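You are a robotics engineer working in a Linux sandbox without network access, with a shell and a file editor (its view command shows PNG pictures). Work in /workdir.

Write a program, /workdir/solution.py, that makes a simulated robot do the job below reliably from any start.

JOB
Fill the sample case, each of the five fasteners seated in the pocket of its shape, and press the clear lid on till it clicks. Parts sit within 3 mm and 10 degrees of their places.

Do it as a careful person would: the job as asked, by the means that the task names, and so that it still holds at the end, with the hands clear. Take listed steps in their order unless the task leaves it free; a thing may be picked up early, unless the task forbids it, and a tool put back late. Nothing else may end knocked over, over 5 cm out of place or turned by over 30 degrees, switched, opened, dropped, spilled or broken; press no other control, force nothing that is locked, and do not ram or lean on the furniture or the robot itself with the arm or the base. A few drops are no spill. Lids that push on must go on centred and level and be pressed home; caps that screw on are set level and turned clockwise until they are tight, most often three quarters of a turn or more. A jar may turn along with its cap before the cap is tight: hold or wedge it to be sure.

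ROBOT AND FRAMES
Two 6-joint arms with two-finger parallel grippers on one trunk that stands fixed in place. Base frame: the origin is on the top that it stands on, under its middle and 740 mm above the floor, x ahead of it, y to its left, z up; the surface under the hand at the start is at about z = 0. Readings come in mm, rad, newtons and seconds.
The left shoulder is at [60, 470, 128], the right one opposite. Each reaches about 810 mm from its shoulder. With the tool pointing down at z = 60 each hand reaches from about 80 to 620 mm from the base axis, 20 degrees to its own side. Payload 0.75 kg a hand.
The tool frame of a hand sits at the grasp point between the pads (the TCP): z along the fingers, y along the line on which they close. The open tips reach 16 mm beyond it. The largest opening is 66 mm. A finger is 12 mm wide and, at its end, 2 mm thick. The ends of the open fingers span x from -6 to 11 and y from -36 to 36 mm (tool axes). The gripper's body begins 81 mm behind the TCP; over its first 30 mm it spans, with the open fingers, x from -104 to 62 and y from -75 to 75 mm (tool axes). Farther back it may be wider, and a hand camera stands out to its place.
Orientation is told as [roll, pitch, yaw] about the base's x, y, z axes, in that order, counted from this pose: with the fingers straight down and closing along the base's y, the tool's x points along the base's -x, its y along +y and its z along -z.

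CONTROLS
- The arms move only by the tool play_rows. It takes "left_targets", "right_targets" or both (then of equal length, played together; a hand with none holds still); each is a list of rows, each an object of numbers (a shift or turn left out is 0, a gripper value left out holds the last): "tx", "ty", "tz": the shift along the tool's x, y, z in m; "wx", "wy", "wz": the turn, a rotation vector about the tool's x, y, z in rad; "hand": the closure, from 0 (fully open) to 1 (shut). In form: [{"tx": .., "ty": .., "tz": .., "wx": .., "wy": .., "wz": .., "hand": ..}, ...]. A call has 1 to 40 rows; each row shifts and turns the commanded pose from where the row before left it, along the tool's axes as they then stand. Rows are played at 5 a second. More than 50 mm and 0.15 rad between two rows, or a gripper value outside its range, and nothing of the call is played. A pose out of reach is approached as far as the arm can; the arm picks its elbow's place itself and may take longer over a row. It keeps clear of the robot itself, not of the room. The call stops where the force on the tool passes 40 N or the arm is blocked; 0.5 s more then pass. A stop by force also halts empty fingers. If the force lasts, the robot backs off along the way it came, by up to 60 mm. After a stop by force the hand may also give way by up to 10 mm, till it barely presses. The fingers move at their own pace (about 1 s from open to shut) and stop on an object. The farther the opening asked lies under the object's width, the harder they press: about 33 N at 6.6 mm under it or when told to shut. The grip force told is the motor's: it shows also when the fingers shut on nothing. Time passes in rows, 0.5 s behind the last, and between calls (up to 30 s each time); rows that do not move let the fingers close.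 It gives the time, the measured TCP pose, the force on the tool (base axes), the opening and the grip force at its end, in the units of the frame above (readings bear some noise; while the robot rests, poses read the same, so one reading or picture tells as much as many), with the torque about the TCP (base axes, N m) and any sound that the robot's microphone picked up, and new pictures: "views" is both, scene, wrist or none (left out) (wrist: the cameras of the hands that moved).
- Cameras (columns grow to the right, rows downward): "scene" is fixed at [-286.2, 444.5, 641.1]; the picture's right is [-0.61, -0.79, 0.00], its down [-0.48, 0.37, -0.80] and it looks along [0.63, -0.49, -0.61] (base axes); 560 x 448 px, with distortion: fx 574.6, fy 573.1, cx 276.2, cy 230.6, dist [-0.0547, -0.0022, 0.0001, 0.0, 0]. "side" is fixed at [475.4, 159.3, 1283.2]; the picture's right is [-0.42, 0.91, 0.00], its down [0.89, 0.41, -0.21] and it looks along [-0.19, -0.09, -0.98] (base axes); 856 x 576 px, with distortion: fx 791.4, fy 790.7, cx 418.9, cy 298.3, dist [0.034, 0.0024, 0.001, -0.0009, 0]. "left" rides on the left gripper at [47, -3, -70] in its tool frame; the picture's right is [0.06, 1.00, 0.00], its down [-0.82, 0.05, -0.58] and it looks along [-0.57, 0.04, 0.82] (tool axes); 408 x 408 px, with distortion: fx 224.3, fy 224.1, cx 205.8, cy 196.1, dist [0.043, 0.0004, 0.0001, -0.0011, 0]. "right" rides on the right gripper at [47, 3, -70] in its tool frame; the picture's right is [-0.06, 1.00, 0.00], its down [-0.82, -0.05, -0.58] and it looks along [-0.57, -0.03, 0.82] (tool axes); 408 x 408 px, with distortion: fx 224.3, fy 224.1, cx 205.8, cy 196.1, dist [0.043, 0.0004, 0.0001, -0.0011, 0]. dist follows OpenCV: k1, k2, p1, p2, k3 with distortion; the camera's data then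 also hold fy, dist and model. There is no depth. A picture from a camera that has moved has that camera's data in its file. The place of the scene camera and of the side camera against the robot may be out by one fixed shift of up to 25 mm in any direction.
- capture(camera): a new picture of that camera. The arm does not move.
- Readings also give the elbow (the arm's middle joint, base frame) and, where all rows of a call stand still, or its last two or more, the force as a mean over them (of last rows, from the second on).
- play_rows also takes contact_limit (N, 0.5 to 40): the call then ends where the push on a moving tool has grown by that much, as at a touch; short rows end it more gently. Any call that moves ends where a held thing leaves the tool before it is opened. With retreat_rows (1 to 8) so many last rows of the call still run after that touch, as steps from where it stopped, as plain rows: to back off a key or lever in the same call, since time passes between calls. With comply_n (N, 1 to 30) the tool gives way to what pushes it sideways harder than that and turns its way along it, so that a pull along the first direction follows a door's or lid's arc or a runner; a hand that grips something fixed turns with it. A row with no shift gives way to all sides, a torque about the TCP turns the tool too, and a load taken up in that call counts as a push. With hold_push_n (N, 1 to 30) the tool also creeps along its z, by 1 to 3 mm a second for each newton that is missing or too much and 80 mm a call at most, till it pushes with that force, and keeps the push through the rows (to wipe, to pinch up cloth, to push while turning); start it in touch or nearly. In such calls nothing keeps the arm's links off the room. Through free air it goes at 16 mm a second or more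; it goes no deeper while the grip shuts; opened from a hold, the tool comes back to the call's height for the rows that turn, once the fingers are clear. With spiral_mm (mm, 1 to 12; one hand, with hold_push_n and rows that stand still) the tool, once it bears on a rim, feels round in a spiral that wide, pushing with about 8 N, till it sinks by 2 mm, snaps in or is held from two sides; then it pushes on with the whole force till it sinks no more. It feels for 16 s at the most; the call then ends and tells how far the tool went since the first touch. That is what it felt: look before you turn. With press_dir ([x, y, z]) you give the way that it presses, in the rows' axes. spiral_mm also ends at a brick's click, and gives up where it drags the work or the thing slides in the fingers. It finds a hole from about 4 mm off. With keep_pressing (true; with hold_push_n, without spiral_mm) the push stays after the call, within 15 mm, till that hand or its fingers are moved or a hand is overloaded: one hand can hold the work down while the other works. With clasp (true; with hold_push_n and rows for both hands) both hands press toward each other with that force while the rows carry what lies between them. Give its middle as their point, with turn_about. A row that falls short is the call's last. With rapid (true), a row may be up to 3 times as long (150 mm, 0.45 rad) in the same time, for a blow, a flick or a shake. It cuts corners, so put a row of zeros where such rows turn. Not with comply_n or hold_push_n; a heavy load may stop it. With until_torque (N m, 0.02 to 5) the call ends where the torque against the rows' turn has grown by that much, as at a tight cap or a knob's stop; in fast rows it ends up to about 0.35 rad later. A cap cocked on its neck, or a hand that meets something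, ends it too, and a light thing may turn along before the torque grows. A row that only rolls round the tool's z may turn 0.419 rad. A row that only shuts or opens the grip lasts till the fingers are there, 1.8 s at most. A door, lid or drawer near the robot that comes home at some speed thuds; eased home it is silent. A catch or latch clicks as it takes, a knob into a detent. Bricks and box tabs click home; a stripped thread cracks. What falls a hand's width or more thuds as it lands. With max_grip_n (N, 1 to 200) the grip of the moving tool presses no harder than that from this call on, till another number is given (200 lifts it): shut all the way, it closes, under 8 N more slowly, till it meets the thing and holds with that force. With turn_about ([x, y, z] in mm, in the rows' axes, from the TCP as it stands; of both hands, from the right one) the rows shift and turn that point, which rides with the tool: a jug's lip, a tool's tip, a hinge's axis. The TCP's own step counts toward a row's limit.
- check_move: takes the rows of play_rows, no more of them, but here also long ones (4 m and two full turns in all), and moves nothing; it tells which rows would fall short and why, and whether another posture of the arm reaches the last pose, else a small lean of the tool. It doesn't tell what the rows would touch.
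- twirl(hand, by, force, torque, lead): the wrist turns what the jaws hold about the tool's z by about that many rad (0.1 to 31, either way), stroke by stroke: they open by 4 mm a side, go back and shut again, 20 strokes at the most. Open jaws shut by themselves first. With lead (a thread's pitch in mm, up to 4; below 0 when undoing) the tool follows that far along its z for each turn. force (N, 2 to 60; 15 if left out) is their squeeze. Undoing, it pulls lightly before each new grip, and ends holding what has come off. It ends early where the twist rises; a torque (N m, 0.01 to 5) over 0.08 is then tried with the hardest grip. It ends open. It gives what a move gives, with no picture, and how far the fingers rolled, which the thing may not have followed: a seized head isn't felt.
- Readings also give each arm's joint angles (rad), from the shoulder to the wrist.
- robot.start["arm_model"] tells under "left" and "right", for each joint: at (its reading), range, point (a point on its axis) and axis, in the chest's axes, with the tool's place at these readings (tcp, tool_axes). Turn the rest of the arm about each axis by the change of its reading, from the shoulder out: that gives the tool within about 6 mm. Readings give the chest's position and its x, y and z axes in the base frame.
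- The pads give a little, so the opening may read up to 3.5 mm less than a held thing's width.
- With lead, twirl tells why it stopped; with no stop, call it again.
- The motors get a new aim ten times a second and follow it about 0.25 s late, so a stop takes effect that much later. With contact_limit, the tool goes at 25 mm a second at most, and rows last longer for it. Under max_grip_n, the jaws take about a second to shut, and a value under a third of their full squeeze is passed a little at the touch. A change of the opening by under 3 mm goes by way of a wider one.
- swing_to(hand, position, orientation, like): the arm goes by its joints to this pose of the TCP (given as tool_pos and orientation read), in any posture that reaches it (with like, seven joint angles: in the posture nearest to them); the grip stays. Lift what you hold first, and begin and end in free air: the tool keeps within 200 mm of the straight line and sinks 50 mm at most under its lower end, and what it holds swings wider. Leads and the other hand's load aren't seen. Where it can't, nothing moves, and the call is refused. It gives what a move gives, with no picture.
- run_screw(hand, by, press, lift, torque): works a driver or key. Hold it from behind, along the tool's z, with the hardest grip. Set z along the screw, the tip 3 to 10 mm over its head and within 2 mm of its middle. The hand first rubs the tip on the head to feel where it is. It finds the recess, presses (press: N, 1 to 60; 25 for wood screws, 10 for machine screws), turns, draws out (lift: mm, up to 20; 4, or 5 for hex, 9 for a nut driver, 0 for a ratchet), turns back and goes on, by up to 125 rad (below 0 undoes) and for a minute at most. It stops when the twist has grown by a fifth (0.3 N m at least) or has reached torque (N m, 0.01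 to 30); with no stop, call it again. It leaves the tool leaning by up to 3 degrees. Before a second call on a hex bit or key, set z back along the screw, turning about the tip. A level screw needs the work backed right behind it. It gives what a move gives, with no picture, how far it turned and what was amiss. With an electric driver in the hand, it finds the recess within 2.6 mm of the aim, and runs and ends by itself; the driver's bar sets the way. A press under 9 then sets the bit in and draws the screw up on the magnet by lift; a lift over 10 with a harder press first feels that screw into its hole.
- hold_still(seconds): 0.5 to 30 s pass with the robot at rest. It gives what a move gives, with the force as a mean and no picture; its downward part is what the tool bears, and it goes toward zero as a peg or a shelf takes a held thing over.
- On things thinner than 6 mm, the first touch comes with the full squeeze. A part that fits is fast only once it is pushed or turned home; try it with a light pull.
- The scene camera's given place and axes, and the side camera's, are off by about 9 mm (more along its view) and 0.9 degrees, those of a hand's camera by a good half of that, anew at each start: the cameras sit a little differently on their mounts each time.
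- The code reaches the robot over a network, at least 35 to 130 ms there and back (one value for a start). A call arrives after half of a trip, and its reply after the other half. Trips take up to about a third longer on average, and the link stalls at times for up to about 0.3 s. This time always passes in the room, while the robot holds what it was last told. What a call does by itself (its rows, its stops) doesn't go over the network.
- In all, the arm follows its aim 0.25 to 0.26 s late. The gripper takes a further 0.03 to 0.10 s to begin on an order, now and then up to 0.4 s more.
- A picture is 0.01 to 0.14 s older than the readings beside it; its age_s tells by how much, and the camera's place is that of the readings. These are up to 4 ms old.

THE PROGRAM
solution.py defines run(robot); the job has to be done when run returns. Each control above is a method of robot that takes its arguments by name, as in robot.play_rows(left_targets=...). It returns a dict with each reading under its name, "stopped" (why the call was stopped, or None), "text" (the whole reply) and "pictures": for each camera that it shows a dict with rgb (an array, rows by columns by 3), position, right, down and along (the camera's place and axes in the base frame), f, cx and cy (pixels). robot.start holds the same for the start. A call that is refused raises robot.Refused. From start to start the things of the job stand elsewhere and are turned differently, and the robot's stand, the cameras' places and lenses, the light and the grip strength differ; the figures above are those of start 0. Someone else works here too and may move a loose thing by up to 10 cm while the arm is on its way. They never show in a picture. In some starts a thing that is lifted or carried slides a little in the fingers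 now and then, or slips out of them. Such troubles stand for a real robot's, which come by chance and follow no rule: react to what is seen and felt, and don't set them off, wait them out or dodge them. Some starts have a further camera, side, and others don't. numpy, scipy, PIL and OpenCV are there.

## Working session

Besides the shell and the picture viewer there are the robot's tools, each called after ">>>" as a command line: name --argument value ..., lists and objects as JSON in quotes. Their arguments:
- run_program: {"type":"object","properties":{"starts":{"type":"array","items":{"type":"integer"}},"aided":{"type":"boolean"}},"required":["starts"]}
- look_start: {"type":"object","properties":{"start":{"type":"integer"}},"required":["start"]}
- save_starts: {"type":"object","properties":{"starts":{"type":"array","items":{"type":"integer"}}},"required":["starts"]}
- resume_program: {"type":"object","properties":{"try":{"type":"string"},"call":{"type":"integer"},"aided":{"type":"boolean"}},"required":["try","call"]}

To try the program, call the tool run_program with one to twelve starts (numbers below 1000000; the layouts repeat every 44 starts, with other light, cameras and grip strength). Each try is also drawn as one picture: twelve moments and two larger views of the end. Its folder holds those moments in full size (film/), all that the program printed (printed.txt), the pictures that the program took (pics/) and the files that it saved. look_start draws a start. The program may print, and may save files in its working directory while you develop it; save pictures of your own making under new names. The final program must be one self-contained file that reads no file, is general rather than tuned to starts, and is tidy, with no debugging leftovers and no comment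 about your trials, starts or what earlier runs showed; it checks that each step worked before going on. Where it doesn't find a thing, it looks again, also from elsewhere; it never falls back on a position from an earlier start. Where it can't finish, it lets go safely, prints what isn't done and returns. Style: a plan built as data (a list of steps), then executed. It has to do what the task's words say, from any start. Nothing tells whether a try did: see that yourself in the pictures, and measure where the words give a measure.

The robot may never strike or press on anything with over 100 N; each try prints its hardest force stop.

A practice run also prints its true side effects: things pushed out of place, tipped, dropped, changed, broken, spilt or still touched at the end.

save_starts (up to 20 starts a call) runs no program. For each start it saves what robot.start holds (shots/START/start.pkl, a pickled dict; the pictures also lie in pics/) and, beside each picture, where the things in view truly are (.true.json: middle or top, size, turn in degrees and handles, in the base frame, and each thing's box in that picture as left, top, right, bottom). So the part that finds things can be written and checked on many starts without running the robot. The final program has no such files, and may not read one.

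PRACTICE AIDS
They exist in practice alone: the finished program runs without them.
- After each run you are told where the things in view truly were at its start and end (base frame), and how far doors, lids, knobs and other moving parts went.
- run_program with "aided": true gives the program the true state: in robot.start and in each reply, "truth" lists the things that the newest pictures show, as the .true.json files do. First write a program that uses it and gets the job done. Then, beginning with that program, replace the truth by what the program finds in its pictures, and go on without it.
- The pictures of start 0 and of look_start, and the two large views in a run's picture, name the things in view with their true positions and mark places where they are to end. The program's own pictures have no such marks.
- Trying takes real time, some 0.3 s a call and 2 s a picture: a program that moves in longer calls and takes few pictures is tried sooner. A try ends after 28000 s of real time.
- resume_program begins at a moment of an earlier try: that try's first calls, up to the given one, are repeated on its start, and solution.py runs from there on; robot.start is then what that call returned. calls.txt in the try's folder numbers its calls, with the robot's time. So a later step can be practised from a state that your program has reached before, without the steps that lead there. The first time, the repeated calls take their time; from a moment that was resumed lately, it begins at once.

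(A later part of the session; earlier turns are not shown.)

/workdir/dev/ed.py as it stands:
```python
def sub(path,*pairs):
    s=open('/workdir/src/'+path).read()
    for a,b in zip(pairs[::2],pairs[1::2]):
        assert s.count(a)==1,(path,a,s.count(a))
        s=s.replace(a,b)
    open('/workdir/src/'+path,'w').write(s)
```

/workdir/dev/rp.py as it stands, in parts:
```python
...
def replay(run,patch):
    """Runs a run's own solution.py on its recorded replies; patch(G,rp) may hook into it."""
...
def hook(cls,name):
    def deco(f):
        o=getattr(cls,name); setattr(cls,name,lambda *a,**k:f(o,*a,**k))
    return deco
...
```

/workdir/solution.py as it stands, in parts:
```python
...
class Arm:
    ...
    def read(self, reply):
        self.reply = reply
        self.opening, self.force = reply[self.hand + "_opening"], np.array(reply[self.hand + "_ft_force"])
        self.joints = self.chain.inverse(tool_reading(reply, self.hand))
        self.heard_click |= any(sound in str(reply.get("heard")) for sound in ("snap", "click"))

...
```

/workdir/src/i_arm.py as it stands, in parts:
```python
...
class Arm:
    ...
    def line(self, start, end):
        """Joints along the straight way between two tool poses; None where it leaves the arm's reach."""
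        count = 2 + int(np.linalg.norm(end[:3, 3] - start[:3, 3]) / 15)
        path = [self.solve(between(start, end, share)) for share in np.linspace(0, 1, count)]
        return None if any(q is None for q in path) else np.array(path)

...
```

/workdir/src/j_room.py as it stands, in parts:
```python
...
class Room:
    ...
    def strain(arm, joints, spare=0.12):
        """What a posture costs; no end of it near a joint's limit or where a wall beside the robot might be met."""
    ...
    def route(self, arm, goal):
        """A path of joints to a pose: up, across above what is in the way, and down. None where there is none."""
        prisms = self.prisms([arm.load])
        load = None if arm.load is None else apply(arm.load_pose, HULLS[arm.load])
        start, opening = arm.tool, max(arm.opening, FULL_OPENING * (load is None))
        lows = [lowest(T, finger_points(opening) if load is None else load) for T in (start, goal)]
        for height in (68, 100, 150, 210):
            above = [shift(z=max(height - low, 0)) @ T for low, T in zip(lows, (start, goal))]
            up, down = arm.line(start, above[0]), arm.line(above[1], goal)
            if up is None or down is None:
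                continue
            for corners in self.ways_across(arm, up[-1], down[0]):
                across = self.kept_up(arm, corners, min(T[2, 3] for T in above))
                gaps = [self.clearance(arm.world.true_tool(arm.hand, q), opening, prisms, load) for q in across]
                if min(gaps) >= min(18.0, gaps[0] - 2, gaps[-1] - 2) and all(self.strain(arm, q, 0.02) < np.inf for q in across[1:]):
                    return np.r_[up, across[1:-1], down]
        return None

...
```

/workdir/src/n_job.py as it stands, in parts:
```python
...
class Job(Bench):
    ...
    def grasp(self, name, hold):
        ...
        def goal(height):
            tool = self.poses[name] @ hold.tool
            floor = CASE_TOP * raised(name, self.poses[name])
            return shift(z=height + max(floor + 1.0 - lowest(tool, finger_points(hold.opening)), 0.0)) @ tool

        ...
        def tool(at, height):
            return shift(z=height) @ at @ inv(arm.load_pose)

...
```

```bash
cd /workdir; cat src/l_bench.py src/h_world.py src/g_kin.py
```

```text
# ---------------------------------------------------------------- keeping track of the things

THINGS = ("case", "lid", *PARTS)
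PERIODS = {"case": 2 * np.pi, "lid": np.pi, **{name: part.period for name, part in PARTS.items()}}
LEAST_SHARE = {"case": 0.5, "lid": 0.5, **dict.fromkeys(PARTS, 0.65)}
LOOK_FROM = {"case": 270.0, "lid": 260.0, **dict.fromkeys(PARTS, 190.0)}
# What each thing may come to lie on, within which outline, and how high.
SHELVES = {"lid": [("case", PLATE, CASE_TOP - 3), ("case", PLATE * (2.0, 2.6), CASE_TOP / 2)],
           **dict.fromkeys(PARTS, [("lid", LID, LID_TOP), ("case", BLOCK, CASE_TOP - 3)])}
# The angles from the fingers' direction at which a hand's camera looks down on a thing, or aslant at it.
STEEP, ASLANT = 14 * DEG, 48 * DEG
BALL_MIDDLE = shift(z=9.0)
ROLLS = [BALL_MIDDLE @ turn(*way) @ inv(BALL_MIDDLE) for way in [(0.0, 0.0), *disc(20 * DEG, 6), *disc(42 * DEG, 10)]]
SURVEY = [(260, 330), (490, 330), (510, 70), (240, 50), (340, -120), (130, 230), (140, -120), (180, 460), (300, -330)]


def levelled(T, z):
    return flat(T[0, 3], T[1, 3], yaw_of(T), z)


def apart(A, B):
    return np.linalg.norm(A[:2, 3] - B[:2, 3])


def moved(A, B):
    return apart(A, B) > 25 or twist_between(A, B) > 15 * DEG


def ranked(costed):
    """The (cost, choice) pairs that can be done at all, cheapest first."""
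    return sorted((pair for pair in costed if pair[0] < np.inf), key=lambda pair: pair[0])


class Bench:
    """The arms and the things on the table, as the hands' cameras tell of them."""

    def __init__(self, robot):
        self.world = World({hand: Chain(robot.start, hand) for hand in HANDS}, (*THINGS, "guess"))
        self.poses = self.world.poses
        self.room = Room(self.world)
        self.arms = [Arm(robot, hand, self.world) for hand in HANDS]
        self.seated = {}
        self.wide_shots, self.last_shots = [], deque(maxlen=5)
        self.tuned, self.area = set(), None

    # ------------------------------------------------------------ getting about

    def make_way(self, arm):
        """Parks the other arm on its own side."""
        for other in self.arms:
            if other is not arm:
                self.park(other)

    def park(self, arm):
        side = np.sign(arm.chain.shoulder[1])
        if arm.tool[1, 3] * side < 340 or arm.tool[2, 3] < 170:
            self.travel(arm, pose(DOWN, arm.chain.shoulder + (310, -50 * side, 110)))

    def travel(self, arm, goal, pace=42.0):
        path = self.room.route(arm, goal)
        if path is None:
            raise Trouble("no free way for the arm")
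        arm.follow(path, pace, None if arm.load else FULL_OPENING)

    def viewpoints(self, arm, target, distance, slant, prisms):
        """Tool poses whose camera looks at a point, each with its cost."""
        heading, sight = np.arctan2(*(target - arm.chain.shoulder)[1::-1]), turn(y=-slant)[:3, 2]
        for yaw in np.arange(-150, 181, 30) * DEG:
            for lean in np.array([-15, 0, 15, 30, 45]) * DEG:
                rot = (turn(z=heading + yaw) @ pose(DOWN) @ turn(y=-lean))[:3, :3]
                tool = pose(rot, target - rot @ (inv(arm.mount)[:3, 3] + distance * sight))
                cost = self.room.cost(arm, tool, FULL_OPENING, prisms, 35.0)
                if cost < np.inf:
                    line = target - np.linspace(60, distance, 8)[:, None] * (rot @ sight)
                    cost += 5 * (self.room.gap(line, prisms) < 12) + ((STEEP + lean) / (32 * DEG)) ** 2
                    yield cost + 0.3 * np.abs(arm.solve(tool) - arm.joints).max(), tool

    def look_at(self, xy, distance, arms=None, unlike=None, slant=STEEP):
        """Takes a picture of a place; with unlike, with the hand turned otherwise than in that pose."""
        target, prisms = np.r_[xy, 10.0], self.room.prisms()
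        for away in (distance, distance + 90):
            options = [(cost + (arm is not self.arms[0]), (arm, tool)) for arm in arms or self.arms
                       for cost, tool in self.viewpoints(arm, target, away, slant, prisms)
                       if unlike is None or twist_between(unlike, tool) > 75 * DEG]
            for _, (arm, tool) in ranked(options)[:12]:
                path = self.room.route(arm, tool)
                if path is not None:
                    self.make_way(arm)
                    if arm.allows(path, FULL_OPENING):
                        arm.follow(path, 42.0, None if arm.load else FULL_OPENING)
                        shot = arm.look()
                        if arm.load is None:
                            self.last_shots.append((arm, shot))
                        return arm, shot
        return None, None

    # ------------------------------------------------------------ reading pictures

    def spot(self, name, shot, around, toppled):
        shelves = [(footprint(apply(self.poses[under], at_height(outline, 0.0))), height)
                   for under, outline, height in SHELVES.get(name, ()) if under in self.poses]
        return spot(name, shot, around, shelves, toppled)

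    def sunk(self, T):
        """How much of an upright fastener at this pose the case hides."""
        on_case = tilt_of(T) < 45 * DEG and outside(BLOCK, (inv(self.poses["case"]) @ T)[:3, 3]) < 0
        return SUNK + POCKET_FLOOR - T[2, 3] if on_case else -1.0

    def fit(self, name, shot, guess, cov, start=None):
        """Fits a thing's pose in the camera's frame."""
        start = guess if start is None else start
        image = balanced(shot, flat(*(shot.pose @ start)[:2, 3]))
        if name == "case":
            chroma = np.ptp(cv2.GaussianBlur(image, (0, 0), 1.0), axis=2)
            covered = cv2.dilate((chroma > 0.16).astype(np.uint8), np.ones((7, 7)))
            filling = [filling_matcher(part, place, image) for part, place in self.seated.items() if part in PARTS]
            return fit_case(shot, guess, cov, start, [part for part in POCKETS if part not in self.seated], covered, filling)
        match = lid_matcher(shot) if name == "lid" else part_matcher(PARTS[name], image, self.sunk(shot.pose @ start))
        return fit_pose([(shot, match)], guess, cov, (8, 5, 3, 2), start)

    def fit_rolled(self, shots, near):
        """Fits the ball, which may have rolled any way from a pose, to pictures in turn; gives the fit to the last."""
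        fits = []
        for roll in ROLLS:
            T, cov, score = near @ roll, spread(1.5, (12.0, 12.0, 1.0), BALL_MIDDLE), 0.0
            for shot in shots:
                fit = self.fit("ball", shot, inv(shot.pose) @ T, cov)
                T, cov, score = shot.pose @ fit.T, fit.cov + spread(1.0, 0.3), score + fit.share / len(shots)
            fits.append((score - 0.06 * tilt_of(inv(near) @ T), fit))
        return max(fits, key=lambda item: item[0])[1]

    def expect(self, name, arm, shot):
        return self.world.expect(name, arm.hand, shot.joints, arm.mount)

    def learn(self, expected, fit):
        self.world.learn(expected, fit)
        for name, place in self.seated.items():
            self.poses[name] = self.poses["case"] @ place

    def track(self, name, arm, shot, start=None):
        """Refines the pose of a thing that shows where it is expected."""
        expected = self.expect(name, arm, shot)
        fit = self.fit(name, shot, *expected[:2], start)
        if fit.share >= LEAST_SHARE[name] and fit.good >= 15:
            self.learn(expected, fit)
            return True
        return False

    def observe(self, name, arm, shot, within=np.inf):
        """Finds a thing in a picture, within some way of its last place, and takes in its pose."""
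        fits, last = [], self.poses[name]
        for _, T in self.spot(name, shot, last, True):
            if apart(T, last) < within:
                self.world.put("guess", aligned(T, last, PERIODS[name]), 6.0, 8.0)
                fit = self.fit(name, shot, *self.expect("guess", arm, shot)[:2])
                standing = stands(self.poses.pop("guess"))
                fits.append((fit.share * min(fit.good, 30) * (1.0 if standing else 0.9), fit, standing))
        _, fit, standing = max(fits, key=lambda item: item[0], default=(0, None, False))
        if fit is None or fit.share < LEAST_SHARE[name]:
            return False
        guess, cov, _ = self.expect(name, arm, shot)
        off = to_vector(inv(guess) @ fit.T)
        if standing != stands(last) or twist_between(guess, fit.T) > 12 * DEG or off @ np.linalg.solve(cov + fit.cov, off) > 30:
            self.world.put(name, levelled(shot.pose @ fit.T, 0.0) if standing else shot.pose @ fit.T)
        return self.track(name, arm, shot, fit.T)

    def follow_up(self, name, arm, shot):
        """Sees a thing in a picture, where it is expected or elsewhere."""
        return self.track(name, arm, shot) or self.observe(name, arm, shot)

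    def see_neighbours(self, name, arm, shot):
        """Takes note of loose things near this one that have been moved; the large ones get a look of their own if need be."""
        for other in [other for other in self.poses if other != name and other not in self.seated]:
            if apart(self.poses[other], self.poses[name]) < (160 if other in PARTS and name in PARTS else 280):
                if not self.observe(other, arm, shot, 130.0) and other not in PARTS:
                    with suppress(Trouble):
                        self.find(other)

    # ------------------------------------------------------------ searching

    def sweep(self, names, places):
        """Takes wide pictures of one stretch of the table after another; gives what each shows of these things."""
        for xy in places:
            arm, shot = self.look_at(xy, 380.0)
            if shot is not None:
                if self.area is None:
                    self.wide_shots.append((arm, shot))
                yield {name: distinct(self.spot(name, shot, flat(*xy), False), 0.0, 60.0, np.inf)[:2] for name in names}

    def survey(self):
        best = {}
        for count, sightings in enumerate(self.sweep(THINGS, SURVEY), 1):
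            for name, found in sightings.items():
                if found and found[0][0] < best.get(name, np.inf):
                    best[name] = found[0][0]
                    self.world.put(name, found[0][1], 30.0, 40.0)
            if count >= 5 and len(best) == len(THINGS):
                break
        if "case" not in best:
            raise Trouble("the case is nowhere to be seen")
        self.tune(self.arms[0])
        for name in THINGS[1:]:
            with suppress(Trouble):
                self.find(name)
        corners = np.concatenate([apply(T, HULLS[name]) for name, T in self.poses.items()])
        self.area = footprint(corners)

    def map_furniture(self):
        views = [*self.wide_shots, *self.last_shots]
        for arm, shot in views:
            shot.pose = self.world.true_tool(arm.hand, shot.joints) @ inv(arm.mount)
        self.room.furniture = (cartons([shot for arm, shot in views if arm in self.tuned])
                               + tray_group([shot for _, shot in views] + [arm.first_shot for arm in self.arms]))

    def look_for(self, name, arms=None, unlike=None):
        """Looks at a thing's last place, from a second side if need be; gives the arm that saw it and its picture, or None."""
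        for _ in range(2):
            arm, shot = self.look_at(self.poses[name][:2, 3], LOOK_FROM[name], arms, unlike)
            if shot is None:
                break
            if self.observe(name, arm, shot):
                return arm, shot
            unlike = arm.tool
        return None

    def find(self, name, arms=None):
        """Sees a thing from near by, where it was last or anywhere else; gives the arm that saw it and its picture."""
        seen = name in self.poses and self.look_for(name, arms)
        if seen:
            return seen
        last = self.poses.get(name)
        for sightings in self.sweep([name], SURVEY if last is None else [last[:2, 3], *SURVEY]):
            for _, T in sightings[name]:
                self.world.put(name, T, 30.0, 40.0)
                seen = self.look_for(name)
                if seen:
                    return seen
                if last is not None:
                    self.world.put(name, last, 30.0, 40.0)
        raise Trouble(f"the {name} is nowhere to be seen")

    def see_lean(self):
        """The ball's pose, from two looks aslant, in which its knob stands out and shows how it leans."""
        near, shots, unlike = self.poses["ball"], [], None
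        for _ in range(2):
            arm, shot = self.look_at(near[:2, 3], 200.0, self.tuned, unlike, ASLANT)
            if shot is not None:
                shots.append(shot)
                unlike = arm.tool
        fit = self.fit_rolled(shots, near) if shots else None
        if fit is None or fit.share < LEAST_SHARE["ball"]:
            raise Trouble("it doesn't show how the ball leans")
        return shots[-1].pose @ fit.T

    def tune(self, arm):
        """Learns what an arm's readings are out by from the case, seen from different sides."""
        for unlike in (False, True):
            if not self.look_for("case", [arm], arm.tool if unlike else None):
                self.find("case")
        self.tuned.add(arm)
        self.map_furniture()


# ---------------------------------------------------------------- where the hands and the things truly are

class World:
    """A Kalman filter over what each arm's readings are out by, and over the poses of the things on the table.

    An arm's errors are an offset of each joint, a small motion of its tool and one of its foot.
    """

    def __init__(self, chains, things):
        self.chains = chains
        self.slots = {hand: slice(18 * i, 18 * i + 18) for i, hand in enumerate(HANDS)}
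        self.slots.update({name: slice(36 + 6 * i, 42 + 6 * i) for i, name in enumerate(things)})
        arm = np.r_[np.array([1.0, 0.5, 0.5, 2.5, 1.5, 2.0]) * DEG, 0.5, 0.3, 0.7, np.full(3, 0.2 * DEG),
                    1.0, 1.0, 2.0, np.full(3, 0.15 * DEG)]
        self.errors = {hand: np.zeros(18) for hand in HANDS}
        self.cov = np.diag(np.r_[arm, arm, np.ones(6 * len(things))] ** 2)
        self.poses = {}

    def true_tool(self, hand, joints, errors=None):
        errors = self.errors[hand] if errors is None else errors
        chain = self.chains[hand]
        foot = shift(*chain.shoulder) @ from_vector(errors[12:]) @ shift(*-chain.shoulder)
        return foot @ chain.forward(joints + errors[:6]) @ from_vector(errors[6:12])

    def joints_for(self, hand, tool):
        """The joint readings at which the tool truly has this pose."""
        errors, chain = self.errors[hand], self.chains[hand]
        foot = shift(*chain.shoulder) @ from_vector(errors[12:]) @ shift(*-chain.shoulder)
        joints = chain.inverse(inv(foot) @ tool @ inv(from_vector(errors[6:12])))
        return None if joints is None else joints - errors[:6]

    def put(self, name, T, slide=15.0, twist=10.0):
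        """Sets a thing down at a pose, with so much doubt (mm, degrees); unless it stands, its height and tilt are in doubt too."""
        slot, (rise, tilt) = self.slots[name], (0.2, 0.1) if stands(T) else (4.0, 10.0)
        self.poses[name] = T
        self.cov[slot, :] = self.cov[:, slot] = 0
        self.cov[slot, slot] = spread((slide, slide, rise), (tilt, tilt, twist), pose(T[:3, :3].T))

    def loosen(self, name, slide, twist):
        """Allows for a thing having been nudged."""
        self.cov[self.slots[name], self.slots[name]] += spread((slide, slide, 0.0), (0.0, 0.0, twist))

    def expect(self, name, hand, joints, mount):
        """The thing's pose as the hand's camera should see it, its covariance, and how it hangs on the state."""
        def seen(errors):
            return mount @ inv(self.true_tool(hand, joints, errors)) @ self.poses[name]

        guess = seen(self.errors[hand])
        slopes = np.zeros((6, len(self.cov)))
        slopes[:, self.slots[name]] = np.eye(6)
        slopes[:, self.slots[hand]] = np.array([to_vector(inv(guess) @ seen(self.errors[hand] + step)) / 1e-5
                                                for step in 1e-5 * np.eye(18)]).T
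        return guess, slopes @ self.cov @ slopes.T + spread(0.3, 0.12, inv(guess)), slopes

    def learn(self, expected, fit):
        guess, cov, slopes = expected
        gain = self.cov @ slopes.T @ np.linalg.inv(cov)
        change = gain @ to_vector(inv(guess) @ fit.T)
        self.cov = self.cov - gain @ (cov - fit.cov) @ gain.T
        for hand in HANDS:
            self.errors[hand] = self.errors[hand] + change[self.slots[hand]]
        for name, T in self.poses.items():
            self.poses[name] = T @ from_vector(change[self.slots[name]])


# ---------------------------------------------------------------- the arms' kinematics

JOINTS = [0, 1, 3, 4, 5, 6]


def tool_reading(reply, hand):
    return pose(Rotation.from_euler("xyz", reply[hand + "_orientation"]).as_matrix() @ DOWN, reply[hand + "_tool_pos"])


class Chain:
    """Waist, shoulder, elbow and a wrist whose three axes meet, laid out with all joints at zero."""

    def __init__(self, start, hand):
        model = start["arm_model"][hand]
        self.limits = np.array(model["range"])[JOINTS]
        self.axes = unit(np.array(model["axis"])[JOINTS])
        self.points = np.array(model["point"])[JOINTS] + np.subtract(start[hand + "_tool_pos"], model["tcp"])
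        self.tool = tool_reading(start, hand)
        frames = self.frames(-np.array(model["at"])[JOINTS])
        self.axes = np.array([f[:3, :3] @ a for f, a in zip(frames, self.axes)])
        self.points = np.array([apply(f, p) for f, p in zip(frames, self.points)])
        self.tool = frames[-1] @ self.tool
        self.shoulder = self.points[1]
        self.wrist_in_tool = apply(inv(self.tool), self.points[4])

    def frames(self, q):
        out, T = [], np.eye(4)
        for axis, point, angle in zip(self.axes, self.points, q):
            rot = rotation(axis * angle)
            T = T @ pose(rot, point - rot @ point)
            out.append(T)
        return out

    def forward(self, q):
        return self.frames(q)[-1] @ self.tool

    def jacobian(self, q):
        """The tool's shift and turn (base axes) for a turn of each joint."""
        frames = self.frames(q)
        axes = np.array([f[:3, :3] @ a for f, a in zip(frames, self.axes)])
        points = np.array([apply(f, p) for f, p in zip(frames, self.points)])
        return np.r_[np.cross(axes, (frames[-1] @ self.tool)[:3, 3] - points).T, axes.T]

    def inverse(self, T):
        """The joints for a tool pose, elbow up and wrist bent down; None where the arm is too short."""
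        upper, fore = self.points[2] - self.shoulder, self.points[4] - self.points[2]
        reach = apply(T, self.wrist_in_tool) - self.shoulder
        a, b, c = np.linalg.norm([upper, fore, reach], axis=1)
        if not abs(a - b) + 1 < c < a + b - 0.01:
            return None
        rise = np.arcsin(reach[2] / c)
        upper_rise = rise + np.arccos((a * a + c * c - b * b) / (2 * a * c))
        fore_rise = rise - np.arccos((b * b + c * c - a * a) / (2 * b * c))
        ahead = np.cross(self.axes[1], (0, 0, 1))
        q = np.zeros(6)
        q[0] = self.axes[0, 2] * wrap(np.arctan2(reach[1], reach[0]) - np.arctan2(ahead[1], ahead[0]))
        q[1] = np.arctan2(upper[2], upper @ ahead) - upper_rise
        q[2] = wrap(np.arctan2(fore[2], fore @ ahead) - fore_rise - q[1])
        basis = np.array([self.axes[3], self.axes[4], np.cross(self.axes[3], self.axes[4])])
        m = basis @ self.frames(q[:3])[-1][:3, :3].T @ T[:3, :3] @ self.tool[:3, :3].T @ basis.T
        q[3] = np.arctan2(m[1, 0], -m[2, 0])
        q[4] = np.arccos(np.clip(m[0, 0], -1, 1))
        q[5] = np.arctan2(m[0, 1], m[0, 2]) * np.sign(self.axes[5] @ self.axes[3])
        return q
```

```bash
cd /workdir; wc -l runs/041_start10/exp.txt; tail -70 runs/041_start10/exp.txt | cut -c1-200; cat dev/e26.py
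```

```text
29 runs/041_start10/exp.txt
27   find lid (481,60,0,97°) (491,53,0,97°) calls 3 lid 0.91/299 lid 0.12/11 lid 0.91/299
30   find buckle (232,-25,0,68°) (247,-8,0,63°) calls 3 buck 1.00/102 buck 1.00/102
33   find wheel (326,349,0,-68°) (334,352,-0,-68°) calls 3 whee 1.00/94 whee 1.00/94
36   find two-hole (352,-26,0,97°) (366,-19,0,93°) calls 3 two- 1.00/84 two- 1.00/84
39   find cube (396,234,0,60°) (396,230,-0,64°) calls 3 cube 0.80/60 cube 0.73/52 cube 0.68/48 cube 0.74/53 cube 1.00/70
43   find ball (291,-76,0,0°) (294,-69,-0,-3°) calls 4 ball 0.76/42 ball 0.80/43 ball 0.78/42 ball 0.76/41 ball 1.00/51
46   find ball (294,-69,-0,-3°) (296,-66,-0,-3°) calls 3 ball 0.80/43 ball 0.80/44 ball 0.80/43 ball 0.76/42 ball 1.00/51
50   find case (245,163,-0,-40°) (246,164,-0,-40°) calls 4 case 0.98/293 case 0.39/116 case 0.98/293
53   find lid (489,51,0,96°) (487,51,0,97°) calls 3 lid 0.82/272 lid 0.03/3 lid 0.11/40 lid 0.83/275
54   pick ball left (301,-65,0,-5°) lean 20 r 587 t=84
66     opening 17.3 tips 2.6 skew 0 w 19 ball 1.00/68 ball 1.00/89 ball 1.00/56
87   find ball (300,-63,0,-6°) (395,-54,13,-4° TILT 112) calls 13 ball 0.40/22 ball 0.43/24 ball 0.82/46 ball 0.43/24 ball 1.00/55
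87 >> ball [394.80 -53.52 13.38] 112.23336270832355 ([403.0, -54.0, 9.0], 113)
100 >> gripped 2.0 18.5 [391.56 -51.39 19.93] [-1.10  1.70  2.00] ([403.0, -52.0, 9.0], 112)
103 >>    0 [-0.07  0.73 -3.02] [ 3.10 -7.30  4.50] 18.5 ([403.0, -52.0, 8.0], 112)
105 >>    1 [-2.64  1.17 -5.38] [ 4.50 -8.70  4.50] 18.5 ([401.0, -52.0, 9.0], 99)
107 >>    2 [-2.71  1.37 -5.43] [ 5.90 -9.80  5.20] 18.5 ([401.0, -52.0, 9.0], 99)
109 >>    3 [-3.67  2.53 -5.37] [ 8.20 -12.50  6.60] 18.5 ([400.0, -51.0, 9.0], 98)
111 >>    4 [-5.86  4.02 -5.44] [ 7.90 -12.60  6.70] 18.5 ([398.0, -49.0, 9.0], 98)
113 >>    5 [-7.65  5.52 -5.22] [ 7.00 -8.70  5.90] 18.5 ([396.0, -48.0, 9.0], 98)
128 >> after ([389.0, -45.0, 9.0], 98)
132   find ball (395,-53,14,-6° TILT 112) (381,-44,8,-2° TILT 73) calls 4 ball 0.95/54 ball 0.45/26 ball 0.43/25 ball 0.75/43 ball 0.95/55
132 >> ball [380.83 -44.31  7.55] 72.54976691892941 ([389.0, -45.0, 9.0], 98)
138 >> trouble the pose is out of reach
139   find ball (380,-45,8,-0° TILT 89) (380,-45,8,-0° TILT 89) calls 0
139 >> trouble no free way for the arm
139   find ball (380,-45,8,-0° TILT 89) (380,-45,8,-0° TILT 89) calls 0
139 >> trouble no free way for the arm
139 cpu 20


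def run(robot):
    J=Job(robot); J.get_bearings()
    def tr(): t=robot.truth['ball stopper']; return t['centre'],t['tilt']
    arm=J.fetch('ball'); arm.lift(50.); arm.set_fingers(30.); arm.set_fingers(0.); J.recover()
    for N,drop in ((2.,8.),(4.,10.),(8.,16.),(3.,14.)):
      try:
        J.find('ball'); T=J.poses['ball']; print('ball',T[:3,3],tilt_of(T)/DEG,tr())
        if tilt_of(T)<1:
            arm=J.fetch('ball'); arm.lift(50.); arm.set_fingers(30.); arm.set_fingers(0.); J.recover(); J.find('ball'); T=J.poses['ball']
        c=(T@BALL_MIDDLE)[:3,3]; V=flat(c[0],c[1],np.arctan2(T[1,2],T[0,2])); pr=J.room.prisms(['ball'])
        hs=[Hold('ball',a,GRIPS['ball'][0],f,l,0.) for a in J.tuned for f in (0,180) for l in LEANS]
        h=ranked([(h.cost+J.room.cost(h.arm,V@h.tool,h.opening,pr),h) for h in hs])[0][1]
        h.tool=inv(T)@shift(z=1.)@V@h.tool; arm=h.arm; J.make_way(arm)
        arm.send([arm.aim],max_grip_n=N); J.grasp('ball',h); print('gripped',N,arm.opening,arm.tool[:3,3],arm.force,tr())
        arm.step(np.linalg.solve(arm.slopes(TIPS),(0,0,-3,0,0,0)),2)
        for k in range(6):
            arm.step(np.linalg.solve(arm.slopes(TIPS),np.r_[-4*V[:2,0],-drop/6,0,0,0]),2)
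            arm.look(); print('  ',k,apply(arm.tool,TIPS)-c,arm.force,arm.opening,tr())
        arm.send([arm.aim],max_grip_n=200); J.release(arm); arm.look(); print('after',tr())
      except Trouble as t: print('trouble',t); J.recover()
```

```bash
cd /workdir; cat dev/rp.py; cat dev/log.py | head -80; cat dev/devlib.py | head -60; tail -12 runs/041_start10/calls.txt | cut -c1-250
```

```text
from rec import *
def replay(run,patch):
    """Runs a run's own solution.py on its recorded replies; patch(G,rp) may hook into it."""
    R=rec(run); rp=Replay(R,False)
    G={'__name__':'x'}; exec(compile(open(f'/workdir/runs/{run}/solution.py').read(),'sol','exec'),G)
    G['print']=lambda *a,**k:None
    patch(G,rp); os.chdir('/tmp')
    try: G['_run'](rp)
    except EOFError as e: print(run,e)
    return R
def hook(cls,name):
    def deco(f):
        o=getattr(cls,name); setattr(cls,name,lambda *a,**k:f(o,*a,**k))
    return deco
def truth_at(R,i):
    out={}
    for r in [R['start']]+[r for n,k,r in R['log'][:i] if isinstance(r,dict)]:
        for t in r.get('truth') or []:
            if t['name'] in TN: out[TN[t['name']]]=t
    return out
_run=run
def run(robot):
    import builtins
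    R=Rec(robot); out=open('exp.txt','w'); t0=time.process_time()
    def P(*a): builtins.print(len(R.log),*a,file=out,flush=True)
    np.set_printoptions(precision=2,suppress=True,linewidth=170,formatter={'float':lambda v:'%5.2f'%v})
    def vec(v): return np.r_[v[:3],v[3:]/DEG]
    def xy(T): return '(%.0f,%.0f,%.0f,%.0f°%s)'%(T[0,3],T[1,3],T[2,3],yaw_of(T)/DEG,'' if stands(T) else ' TILT %.0f'%(tilt_of(T)/DEG))
    fits=[]; cur={}; saved=[]
    def wrap_(cls,name):
        def deco(f):
            o=getattr(cls,name); saved.append((cls,name,o)); setattr(cls,name,lambda *a,**k:f(o,*a,**k))
        return deco
    @wrap_(Bench,'fit')
    def _(o,J,name,*a,**k):
        f=o(J,name,*a,**k)
        if f.share>.4: R.notes.append(dict(i=len(R.log),name=name,T=f.T,share=f.share,guess=a[1],cov=a[2],pose=a[0].pose,hidden=np.packbits(a[0].hidden),seated=dict(J.seated),loads=[(x.load,x.mount@x.load_pose) for x in J.arms if x.load]))
        fits.append('%s %.2f/%d'%(name[:4],f.share,f.good)); return f
    @wrap_(Job,'sight')
    def _(o,J,arm):
        fits.clear(); pl=cur.get('p'); b=vec(J.offset(arm,pl)) if pl is not None else ''; lp=arm.load_pose
        try: o(J,arm)
        finally: P('    sight',b,vec(J.offset(arm,pl)) if pl is not None and arm.load and 'case' in J.poses else 'slid %s'%vec(to_vector(inv(lp)@arm.load_pose)),'F%.0f'%arm.force[2],'tips %.1f'%J.tips_over(arm) if arm.load else '',*fits[:6])
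    @wrap_(Job,'enter')
    def _(o,J,arm,place):
        cur['p']=place
        try: o(J,arm,place)
        finally: cur.clear()
    @wrap_(Job,'pick')
    def _(o,J,name,hold):
        fits.clear(); P('  pick',name,hold.arm.hand,xy(J.poses[name]),'lean %.0f'%(tilt_of(hold.tool@pose(DOWN))/DEG),'r %.0f'%hold.arm.radius(J.poses[name]),'t=%.0f'%R.last['time'])
        try: o(J,name,hold)
        finally: P('    opening %.1f'%hold.arm.opening,'tips %.1f'%J.tips_over(hold.arm) if hold.arm.load else '','skew %.0f'%(hold.skew/DEG),'w %.0f'%hold.width,*fits[-6:])
    @wrap_(Job,'see_seat')
    def _(o,J,name,*a):
        pl=J.seated[name]; r=o(J,name,*a); f=lastfit[0]; P('    seat',name,r,'%.2f/%d'%(f.share,f.good),vec(to_vector(inv(pl)@J.seated[name]))[[0,1,5]] if r else ''); return r
    lastfit=[None]; ofp=fit_pose
    def fp(*a,**k): lastfit[0]=ofp(*a,**k); return lastfit[0]
    globals()['fit_pose']=fp
    @wrap_(Arm,'feel_round')
    def _(o,arm,pt,r):
        z=arm.tool[2,3]; F=arm.force[2]; o(arm,pt,r); P('    feel %.1f F %.0f -> %.0f dz %.1f'%(r,F,arm.force[2],arm.tool[2,3]-z))
    @wrap_(Job,'draw_case')
    def _(o,J,by):
        P('  draw case',xy(J.poses['case']),by[:2,3]); o(J,by)
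    @wrap_(Job,'set_down')
    def _(o,J,arm):
        n=arm.load; o(J,arm); P('  set down',n,xy(J.poses[n]))
    @wrap_(Bench,'find')
    def _(o,J,name,*a):
        fits.clear(); n=len(R.log); b=xy(J.poses[name]) if name in J.poses else None
        try: return o(J,name,*a)
        finally: P('  find',name,b,xy(J.poses[name]) if name in J.poses else None,'calls',len(R.log)-n,*fits[-5:])
    @wrap_(Arm,'read')
    def _(o,arm,reply):
        o(arm,reply); x=[l for l in reply.get('text','').split('\n') if l.startswith(('heard','stopped'))]
        if x and reply is not R.start: P('  !',x,arm.tool[:3,3],arm.force)
    def pr(*a): P('>>',*a); builtins.print(*a)
    globals()['print']=pr
    try: _run(R)
    finally:
        P('cpu %.0f'%(time.process_time()-t0)); R.save()
        for c,n,o in saved: setattr(c,n,o)
        globals()['fit_pose']=ofp
import pickle, time
class Rec:
    """Records every call and reply (pictures without pixels) for offline replay."""
    def __init__(s,robot):
        s.robot=robot; s.start=robot.start; s.Refused=robot.Refused; s.log=[]; s.notes=[]; s.last=robot.start; s.truth={}
        s.note_truth(robot.start)
    def note_truth(s,r):
        for t in r.get('truth') or []: s.truth[t['name']]=t
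    def __getattr__(s,name):
        def call(**kw):
            try: r=getattr(s.robot,name)(**kw)
            except s.Refused as e:
                s.log.append((name,kw,str(e))); raise
            s.log.append((name,kw,dict(r))); s.note_truth(r)
            if 'time' in r: s.last=r
            return r
        return call
    def save(s):
        pickle.dump(dict(start=dict(s.start),log=s.log,notes=s.notes),open('rec.pkl','wb'))
TN={'sample case':'case','two-hole stopper':'two-hole','ball stopper':'ball','wheel stopper':'wheel','strap buckle':'buckle','cube stopper':'cube','case lid':'lid'}
def vs_truth(rec,poses):
    out=[]
    for k,t in rec.truth.items():
        n=TN.get(k)
        if n:
            if n not in poses: out.append(n+':none'); continue
            T=poses[n]; out.append('%s:(%.0f,%.0f,%.0f°)'%(n,T[0,3]-t['centre'][0],T[1,3]-t['centre'][1],wrap(yaw_of(T)-t['yaw']*DEG,PERIODS[n] or .01)/DEG))
    return ' '.join(sorted(out))
128 174.0 s play_rows
129 179.8 s play_rows
130 179.9 s check_move
131 183.2 s play_rows
132 184.0 s play_rows
133 187.5 s play_rows
134 188.2 s play_rows
135 191.4 s play_rows
136 192.2 s play_rows
137 193.6 s play_rows
138 194.4 s play_rows
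139 195.8 s play_rows
```

```bash
cd /workdir/dev; cat > t80.py <<'E'
from rp import *
def patch(G,rp):
    np.set_printoptions(precision=2,suppress=True)
    @hook(G['Bench'],'travel')
    def _(o,J,arm,goal,*a):
        try: return o(J,arm,goal,*a)
        except G['Trouble'] as t:
            print('travel fail',arm.hand,arm.joints,arm.tool[:3,3],'tilt',G['tilt_of'](arm.tool@G['pose'](G['DOWN']))/G['DEG'],t)
            print(' strain',J.room.strain(arm,arm.joints,.02),J.room.strain(arm,arm.joints), 'limits',arm.chain.limits.T)
            low=G['lowest'](arm.tool,G['finger_points'](66)); print(' low',low,[arm.line(arm.tool,G['shift'](z=max(h-low,0))@arm.tool) is not None for h in (68,100,150,210)])
            print(' stretch',np.linalg.norm(G['apply'](arm.tool,arm.chain.wrist_in_tool)-arm.chain.shoulder))
            raise
replay('041_start10',patch)
E
timeout 200 python3 t80.py 2>&1 | head -20 | cut -c1-220
```

```text
Traceback (most recent call last):
  File "/workdir/dev/t80.py", line 13, in <module>
    replay('041_start10',patch)
    ~~~~~~^^^^^^^^^^^^^^^^^^^^^
  File "/workdir/dev/rp.py", line 8, in replay
    try: G['_run'](rp)
         ~~~~~~~~~^^^^
  File "sol", line 1962, in run
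  File "sol", line 1958, in tr
TypeError: 'function' object is not subscriptable
```

```bash
cd /workdir/dev; sed -i 's/^def patch(G,rp):/def patch(G,rp):\n    rp.__dict__["truth"]={"ball stopper":{"centre":0,"tilt":0}}/' t80.py; timeout 200 python3 t80.py 2>&1 | head -20 | cut -c1-220
```

```text
travel fail left [ 1.05  1.1   0.24 -0.19  1.7   0.97] [391.67 -43.33  87.41] tilt 13.679895605837388 no free way for the arm
 strain inf inf limits [[-3.05 -1.82  0.03 -3.05 -1.83 -3.05]
 [ 3.05  1.22  3.11  3.05  2.2   3.05]]
 low 69.78266075513116 [True, False, False, False]
 stretch 605.4015941038775
travel fail left [ 1.05  1.1   0.24 -0.19  1.7   0.97] [391.67 -43.33  87.41] tilt 13.679895605837388 no free way for the arm
 strain inf inf limits [[-3.05 -1.82  0.03 -3.05 -1.83 -3.05]
 [ 3.05  1.22  3.11  3.05  2.2   3.05]]
 low 69.78266075513116 [True, False, False, False]
 stretch 605.4015941038775
```

```bash
cd /workdir/dev; cat > ed1.py <<'E'
from ed import sub
sub('j_room.py', """                if min(gaps) >= min(18.0, gaps[0] - 2, gaps[-1] - 2) and all(self.strain(arm, q, 0.02) < np.inf for q in across[1:]):
""", """                easy = [self.strain(arm, q, 0.02) < np.inf for q in across]
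                if min(gaps) >= min(18.0, gaps[0] - 2, gaps[-1] - 2) and easy[-1] and easy == sorted(easy):
""")
E
python3 ed1.py; cd ..; bash dev/mk.sh log.py; python3 -c "import ast;ast.parse(open('solution.py').read())"; cat src/e_parts.py src/f_solids.py; cat dev/tr.py
```

```text
# ---------------------------------------------------------------- the fasteners (origin: middle of the underside)

def inset(outline, by):
    along = unit(np.roll(outline, -1, 0) - outline)
    after = along[:, ::-1] * (-1, 1)
    before = np.roll(after, 1, 0)
    return outline + by * (before + after) / (1 + (before * after).sum(1, keepdims=True))


def prism(outline, low, high, under, over):
    """The corners of an outline drawn up from low to high, with a chamfer under and over it."""
    layers = ((low, under), (low + under, 0.0), (high - over, 0.0), (high, over))
    return np.concatenate([at_height(inset(outline, by), z) for z, by in layers])


def globe(radius, middle, low, high):
    heights = middle + radius * np.sin(np.linspace(*np.arcsin((np.array([low, high]) - middle) / radius), 12))
    return np.concatenate([at_height(disc(np.sqrt(radius ** 2 - (z - middle) ** 2), 36), z) for z in heights])


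class Part:
    """A fastener: its hue, its convex pieces, the angle by which it repeats, and the turns by which it may topple."""

    def __init__(self, colour, pieces, period, notch=0.0, topples=()):
        self.colour, self.pieces, self.period, self.notch = np.array(colour, float), pieces, period, notch
        self.corners = np.concatenate(pieces)
        self.size = np.ptp(self.corners, axis=0)
        self.rests = [np.eye(4)] + [shift(z=-apply(T, self.corners)[:, 2].min()) @ T for T in topples]


PARTS = {
    "buckle": Part((48, 74, 150), [prism(oblong(24.9, 15.92, 3.0), 0, 13.0, 1.3, 0.7)], np.pi, 8.5),
    "wheel": Part((68, 126, 81), [prism(wedge(16.7, 14.35, 6.3, 3.1, 1.65), 0, 14.0, 1.4, 0.1)], 2 * np.pi),
    "two-hole": Part((205, 165, 40), [prism(stadium(17.9, 9.95), 0, 14.0, 1.6, 1.0)], np.pi),
    "cube": Part((215, 105, 45), [prism(oblong(9.48, 9.48, 1.6), 0, 16.9, 1.4, 1.0),
                                  prism(oblong(5.2, 5.2, 1.5), 16.0, 21.3, 0.0, 0.4)], np.pi / 2, topples=[turn(y=90 * DEG)]),
    "ball": Part((175, 58, 56), [globe(9.48, 9.0, 0.0, 17.3), prism(disc(4.7), 16.0, 21.5, 0.0, 0.4)], 0.0,
                 topples=[turn(y=114 * DEG), turn(y=75 * DEG)]),
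}
SUNK = CASE_TOP - POCKET_FLOOR + 0.5


def balanced(shot, around):
    """The picture with the table near a pose as neutral grey of brightness one."""
    view, known = shot.top_view(shot.rgb, around, (200, 200), 10.0)
    table = view[known] if known.sum() > 40 else shot.rgb[~shot.hidden]
    table = table[table.min(1) >= np.percentile(table.min(1), 60)]
    return shot.rgb / np.maximum(np.median(table, axis=0), 1.0).astype(np.float32)


def tint(image, colour):
    """How much of a colour each pixel of a balanced picture holds; grey, light or dark, holds none."""
    return image @ unit(colour - colour.mean()).astype(np.float32)


def silhouette(part, shot, T, spacing=1.5):
    """Points on a part's outline as the camera sees it, with their pixels and the outward normals there."""
    hulls = []
    for piece in part.pieces:
        pixels = shot.project(apply(T, piece))
        index = cv2.convexHull(pixels.astype(np.float32), returnPoints=False)[:, 0]
        hulls.append((piece[index], pixels[index]))
    found = []
    for corners, pixels in hulls:
        sides = np.roll(pixels, -1, 0) - pixels
        ends = np.r_[0, np.cumsum(np.linalg.norm(sides, axis=1))]
        places = np.arange(0, ends[-1], spacing)
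        side = np.searchsorted(ends, places, "right") - 1
        share = ((places - ends[side]) / np.diff(ends)[side])[:, None]
        points = corners[side] + share * (np.roll(corners, -1, 0) - corners)[side]
        seen = shot.project(apply(T, points))
        keep = np.abs(points[:, 0]) >= part.notch * (np.abs(points[:, 1]) > 10)
        for _, other in hulls:
            if other is not pixels:
                keep &= outside(other, seen) > 1.0
        found.append((points[keep], seen[keep], (unit(sides)[side, ::-1] * (1, -1))[keep]))
    return [np.concatenate(v) for v in zip(*found)]


def part_matcher(part, image, sunk):
    """Matches a part's outline, above the depth that it is sunk by, to where its colour ends."""
    colour, pale = tint(image, part.colour), np.linalg.norm(part.colour - part.colour.mean()) / 540
    rough = pale * np.tanh(cv2.GaussianBlur(colour, (0, 0), 0.7) / pale)

    def match(shot, T, reach):
        points, pixels, normals = silhouette(part, shot, T)
        seen = shot.shows(pixels, 2) & shot.shows(pixels + 2 * normals, 2) & (points[:, 2] >= sunk)
        points, pixels, normals = points[seen], pixels[seen], normals[seen]
        offset, ok = find_steps(-rough, pixels, normals, reach, 0.009) if reach > 4 else find_steps(-colour, pixels, normals, reach, 0.014)
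        found = pixels + offset[:, None] * normals
        return points, normals, found, ok & shot.shows(found)

    return match


def filling_matcher(name, place, image):
    """Matches a seated fastener as a mark on the case."""
    own = part_matcher(PARTS[name], image, SUNK)

    def match(shot, T, reach):
        points, *rest = own(shot, T @ place, reach)
        return [values[::3] for values in (apply(place, points), *rest)]

    return match


# ---------------------------------------------------------------- all things as obstacles and as loads

def outermost(points):
    """The few points that stand out farthest, all round."""
    return points[np.unique((points @ box_points(*[(-16, 16)] * 3).T).argmax(0))]


def slab(outline, top):
    return np.concatenate([at_height(np.r_[outline, along_outline(outline, 25.0, 5.0)[0]], z) for z in (0.0, top)])


SOLIDS = {name: [outermost(part.corners)] for name, part in PARTS.items()}
SOLIDS["case"] = [slab(PLATE, CASE_TOP)]
SOLIDS["lid"] = [slab(LID, LID_TOP), outermost(HANDLE.corners)]
HULLS = {name: solids[0] for name, solids in SOLIDS.items()}
# The convex pieces of each load that hide or blur what lies behind them.
SCREENS = {name: [part.corners] for name, part in PARTS.items()}
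SCREENS["lid"] = [HANDLE.corners] + [box_points(x, y, (0, LID_TOP)) for x, y in (
    ((-97, 97), (51, 56)), ((-97, 97), (-56, -51)), ((92.5, 97), (-56, 56)), ((-97, -92.5), (-56, 56)))]


def raised(name, T):
    """Whether a thing at this pose lies on another."""
    return lowest(T, HULLS[name]) > 6


"""Outcome of aided runs by the last truth seen: each part's offset from its pocket, its tilt, the lid's height."""
from rp import *
import sys
for d in sorted(glob.glob(f'/workdir/runs/{sys.argv[1]}_*')):
    run=os.path.basename(d); R=rec(run); tr=truth_at(R,10**9)
    if 'case' not in tr: continue
    C=true_pose(tr['case']); s=''
    for n in PARTS:
        t=tr[n]; T=inv(C)@true_pose(t); s+=' %s %.1f/%.0f°/t%s/z%.0f'%(n[:4],np.linalg.norm(T[:2,3]-POCKETS[n][0]),wrap(yaw_of(T),PERIODS[n] or .001)/DEG,t['tilt'],t['centre'][2])
    print(run,s,'lid z',tr['lid']['centre'][2],'t',tr['lid']['tilt'])
```

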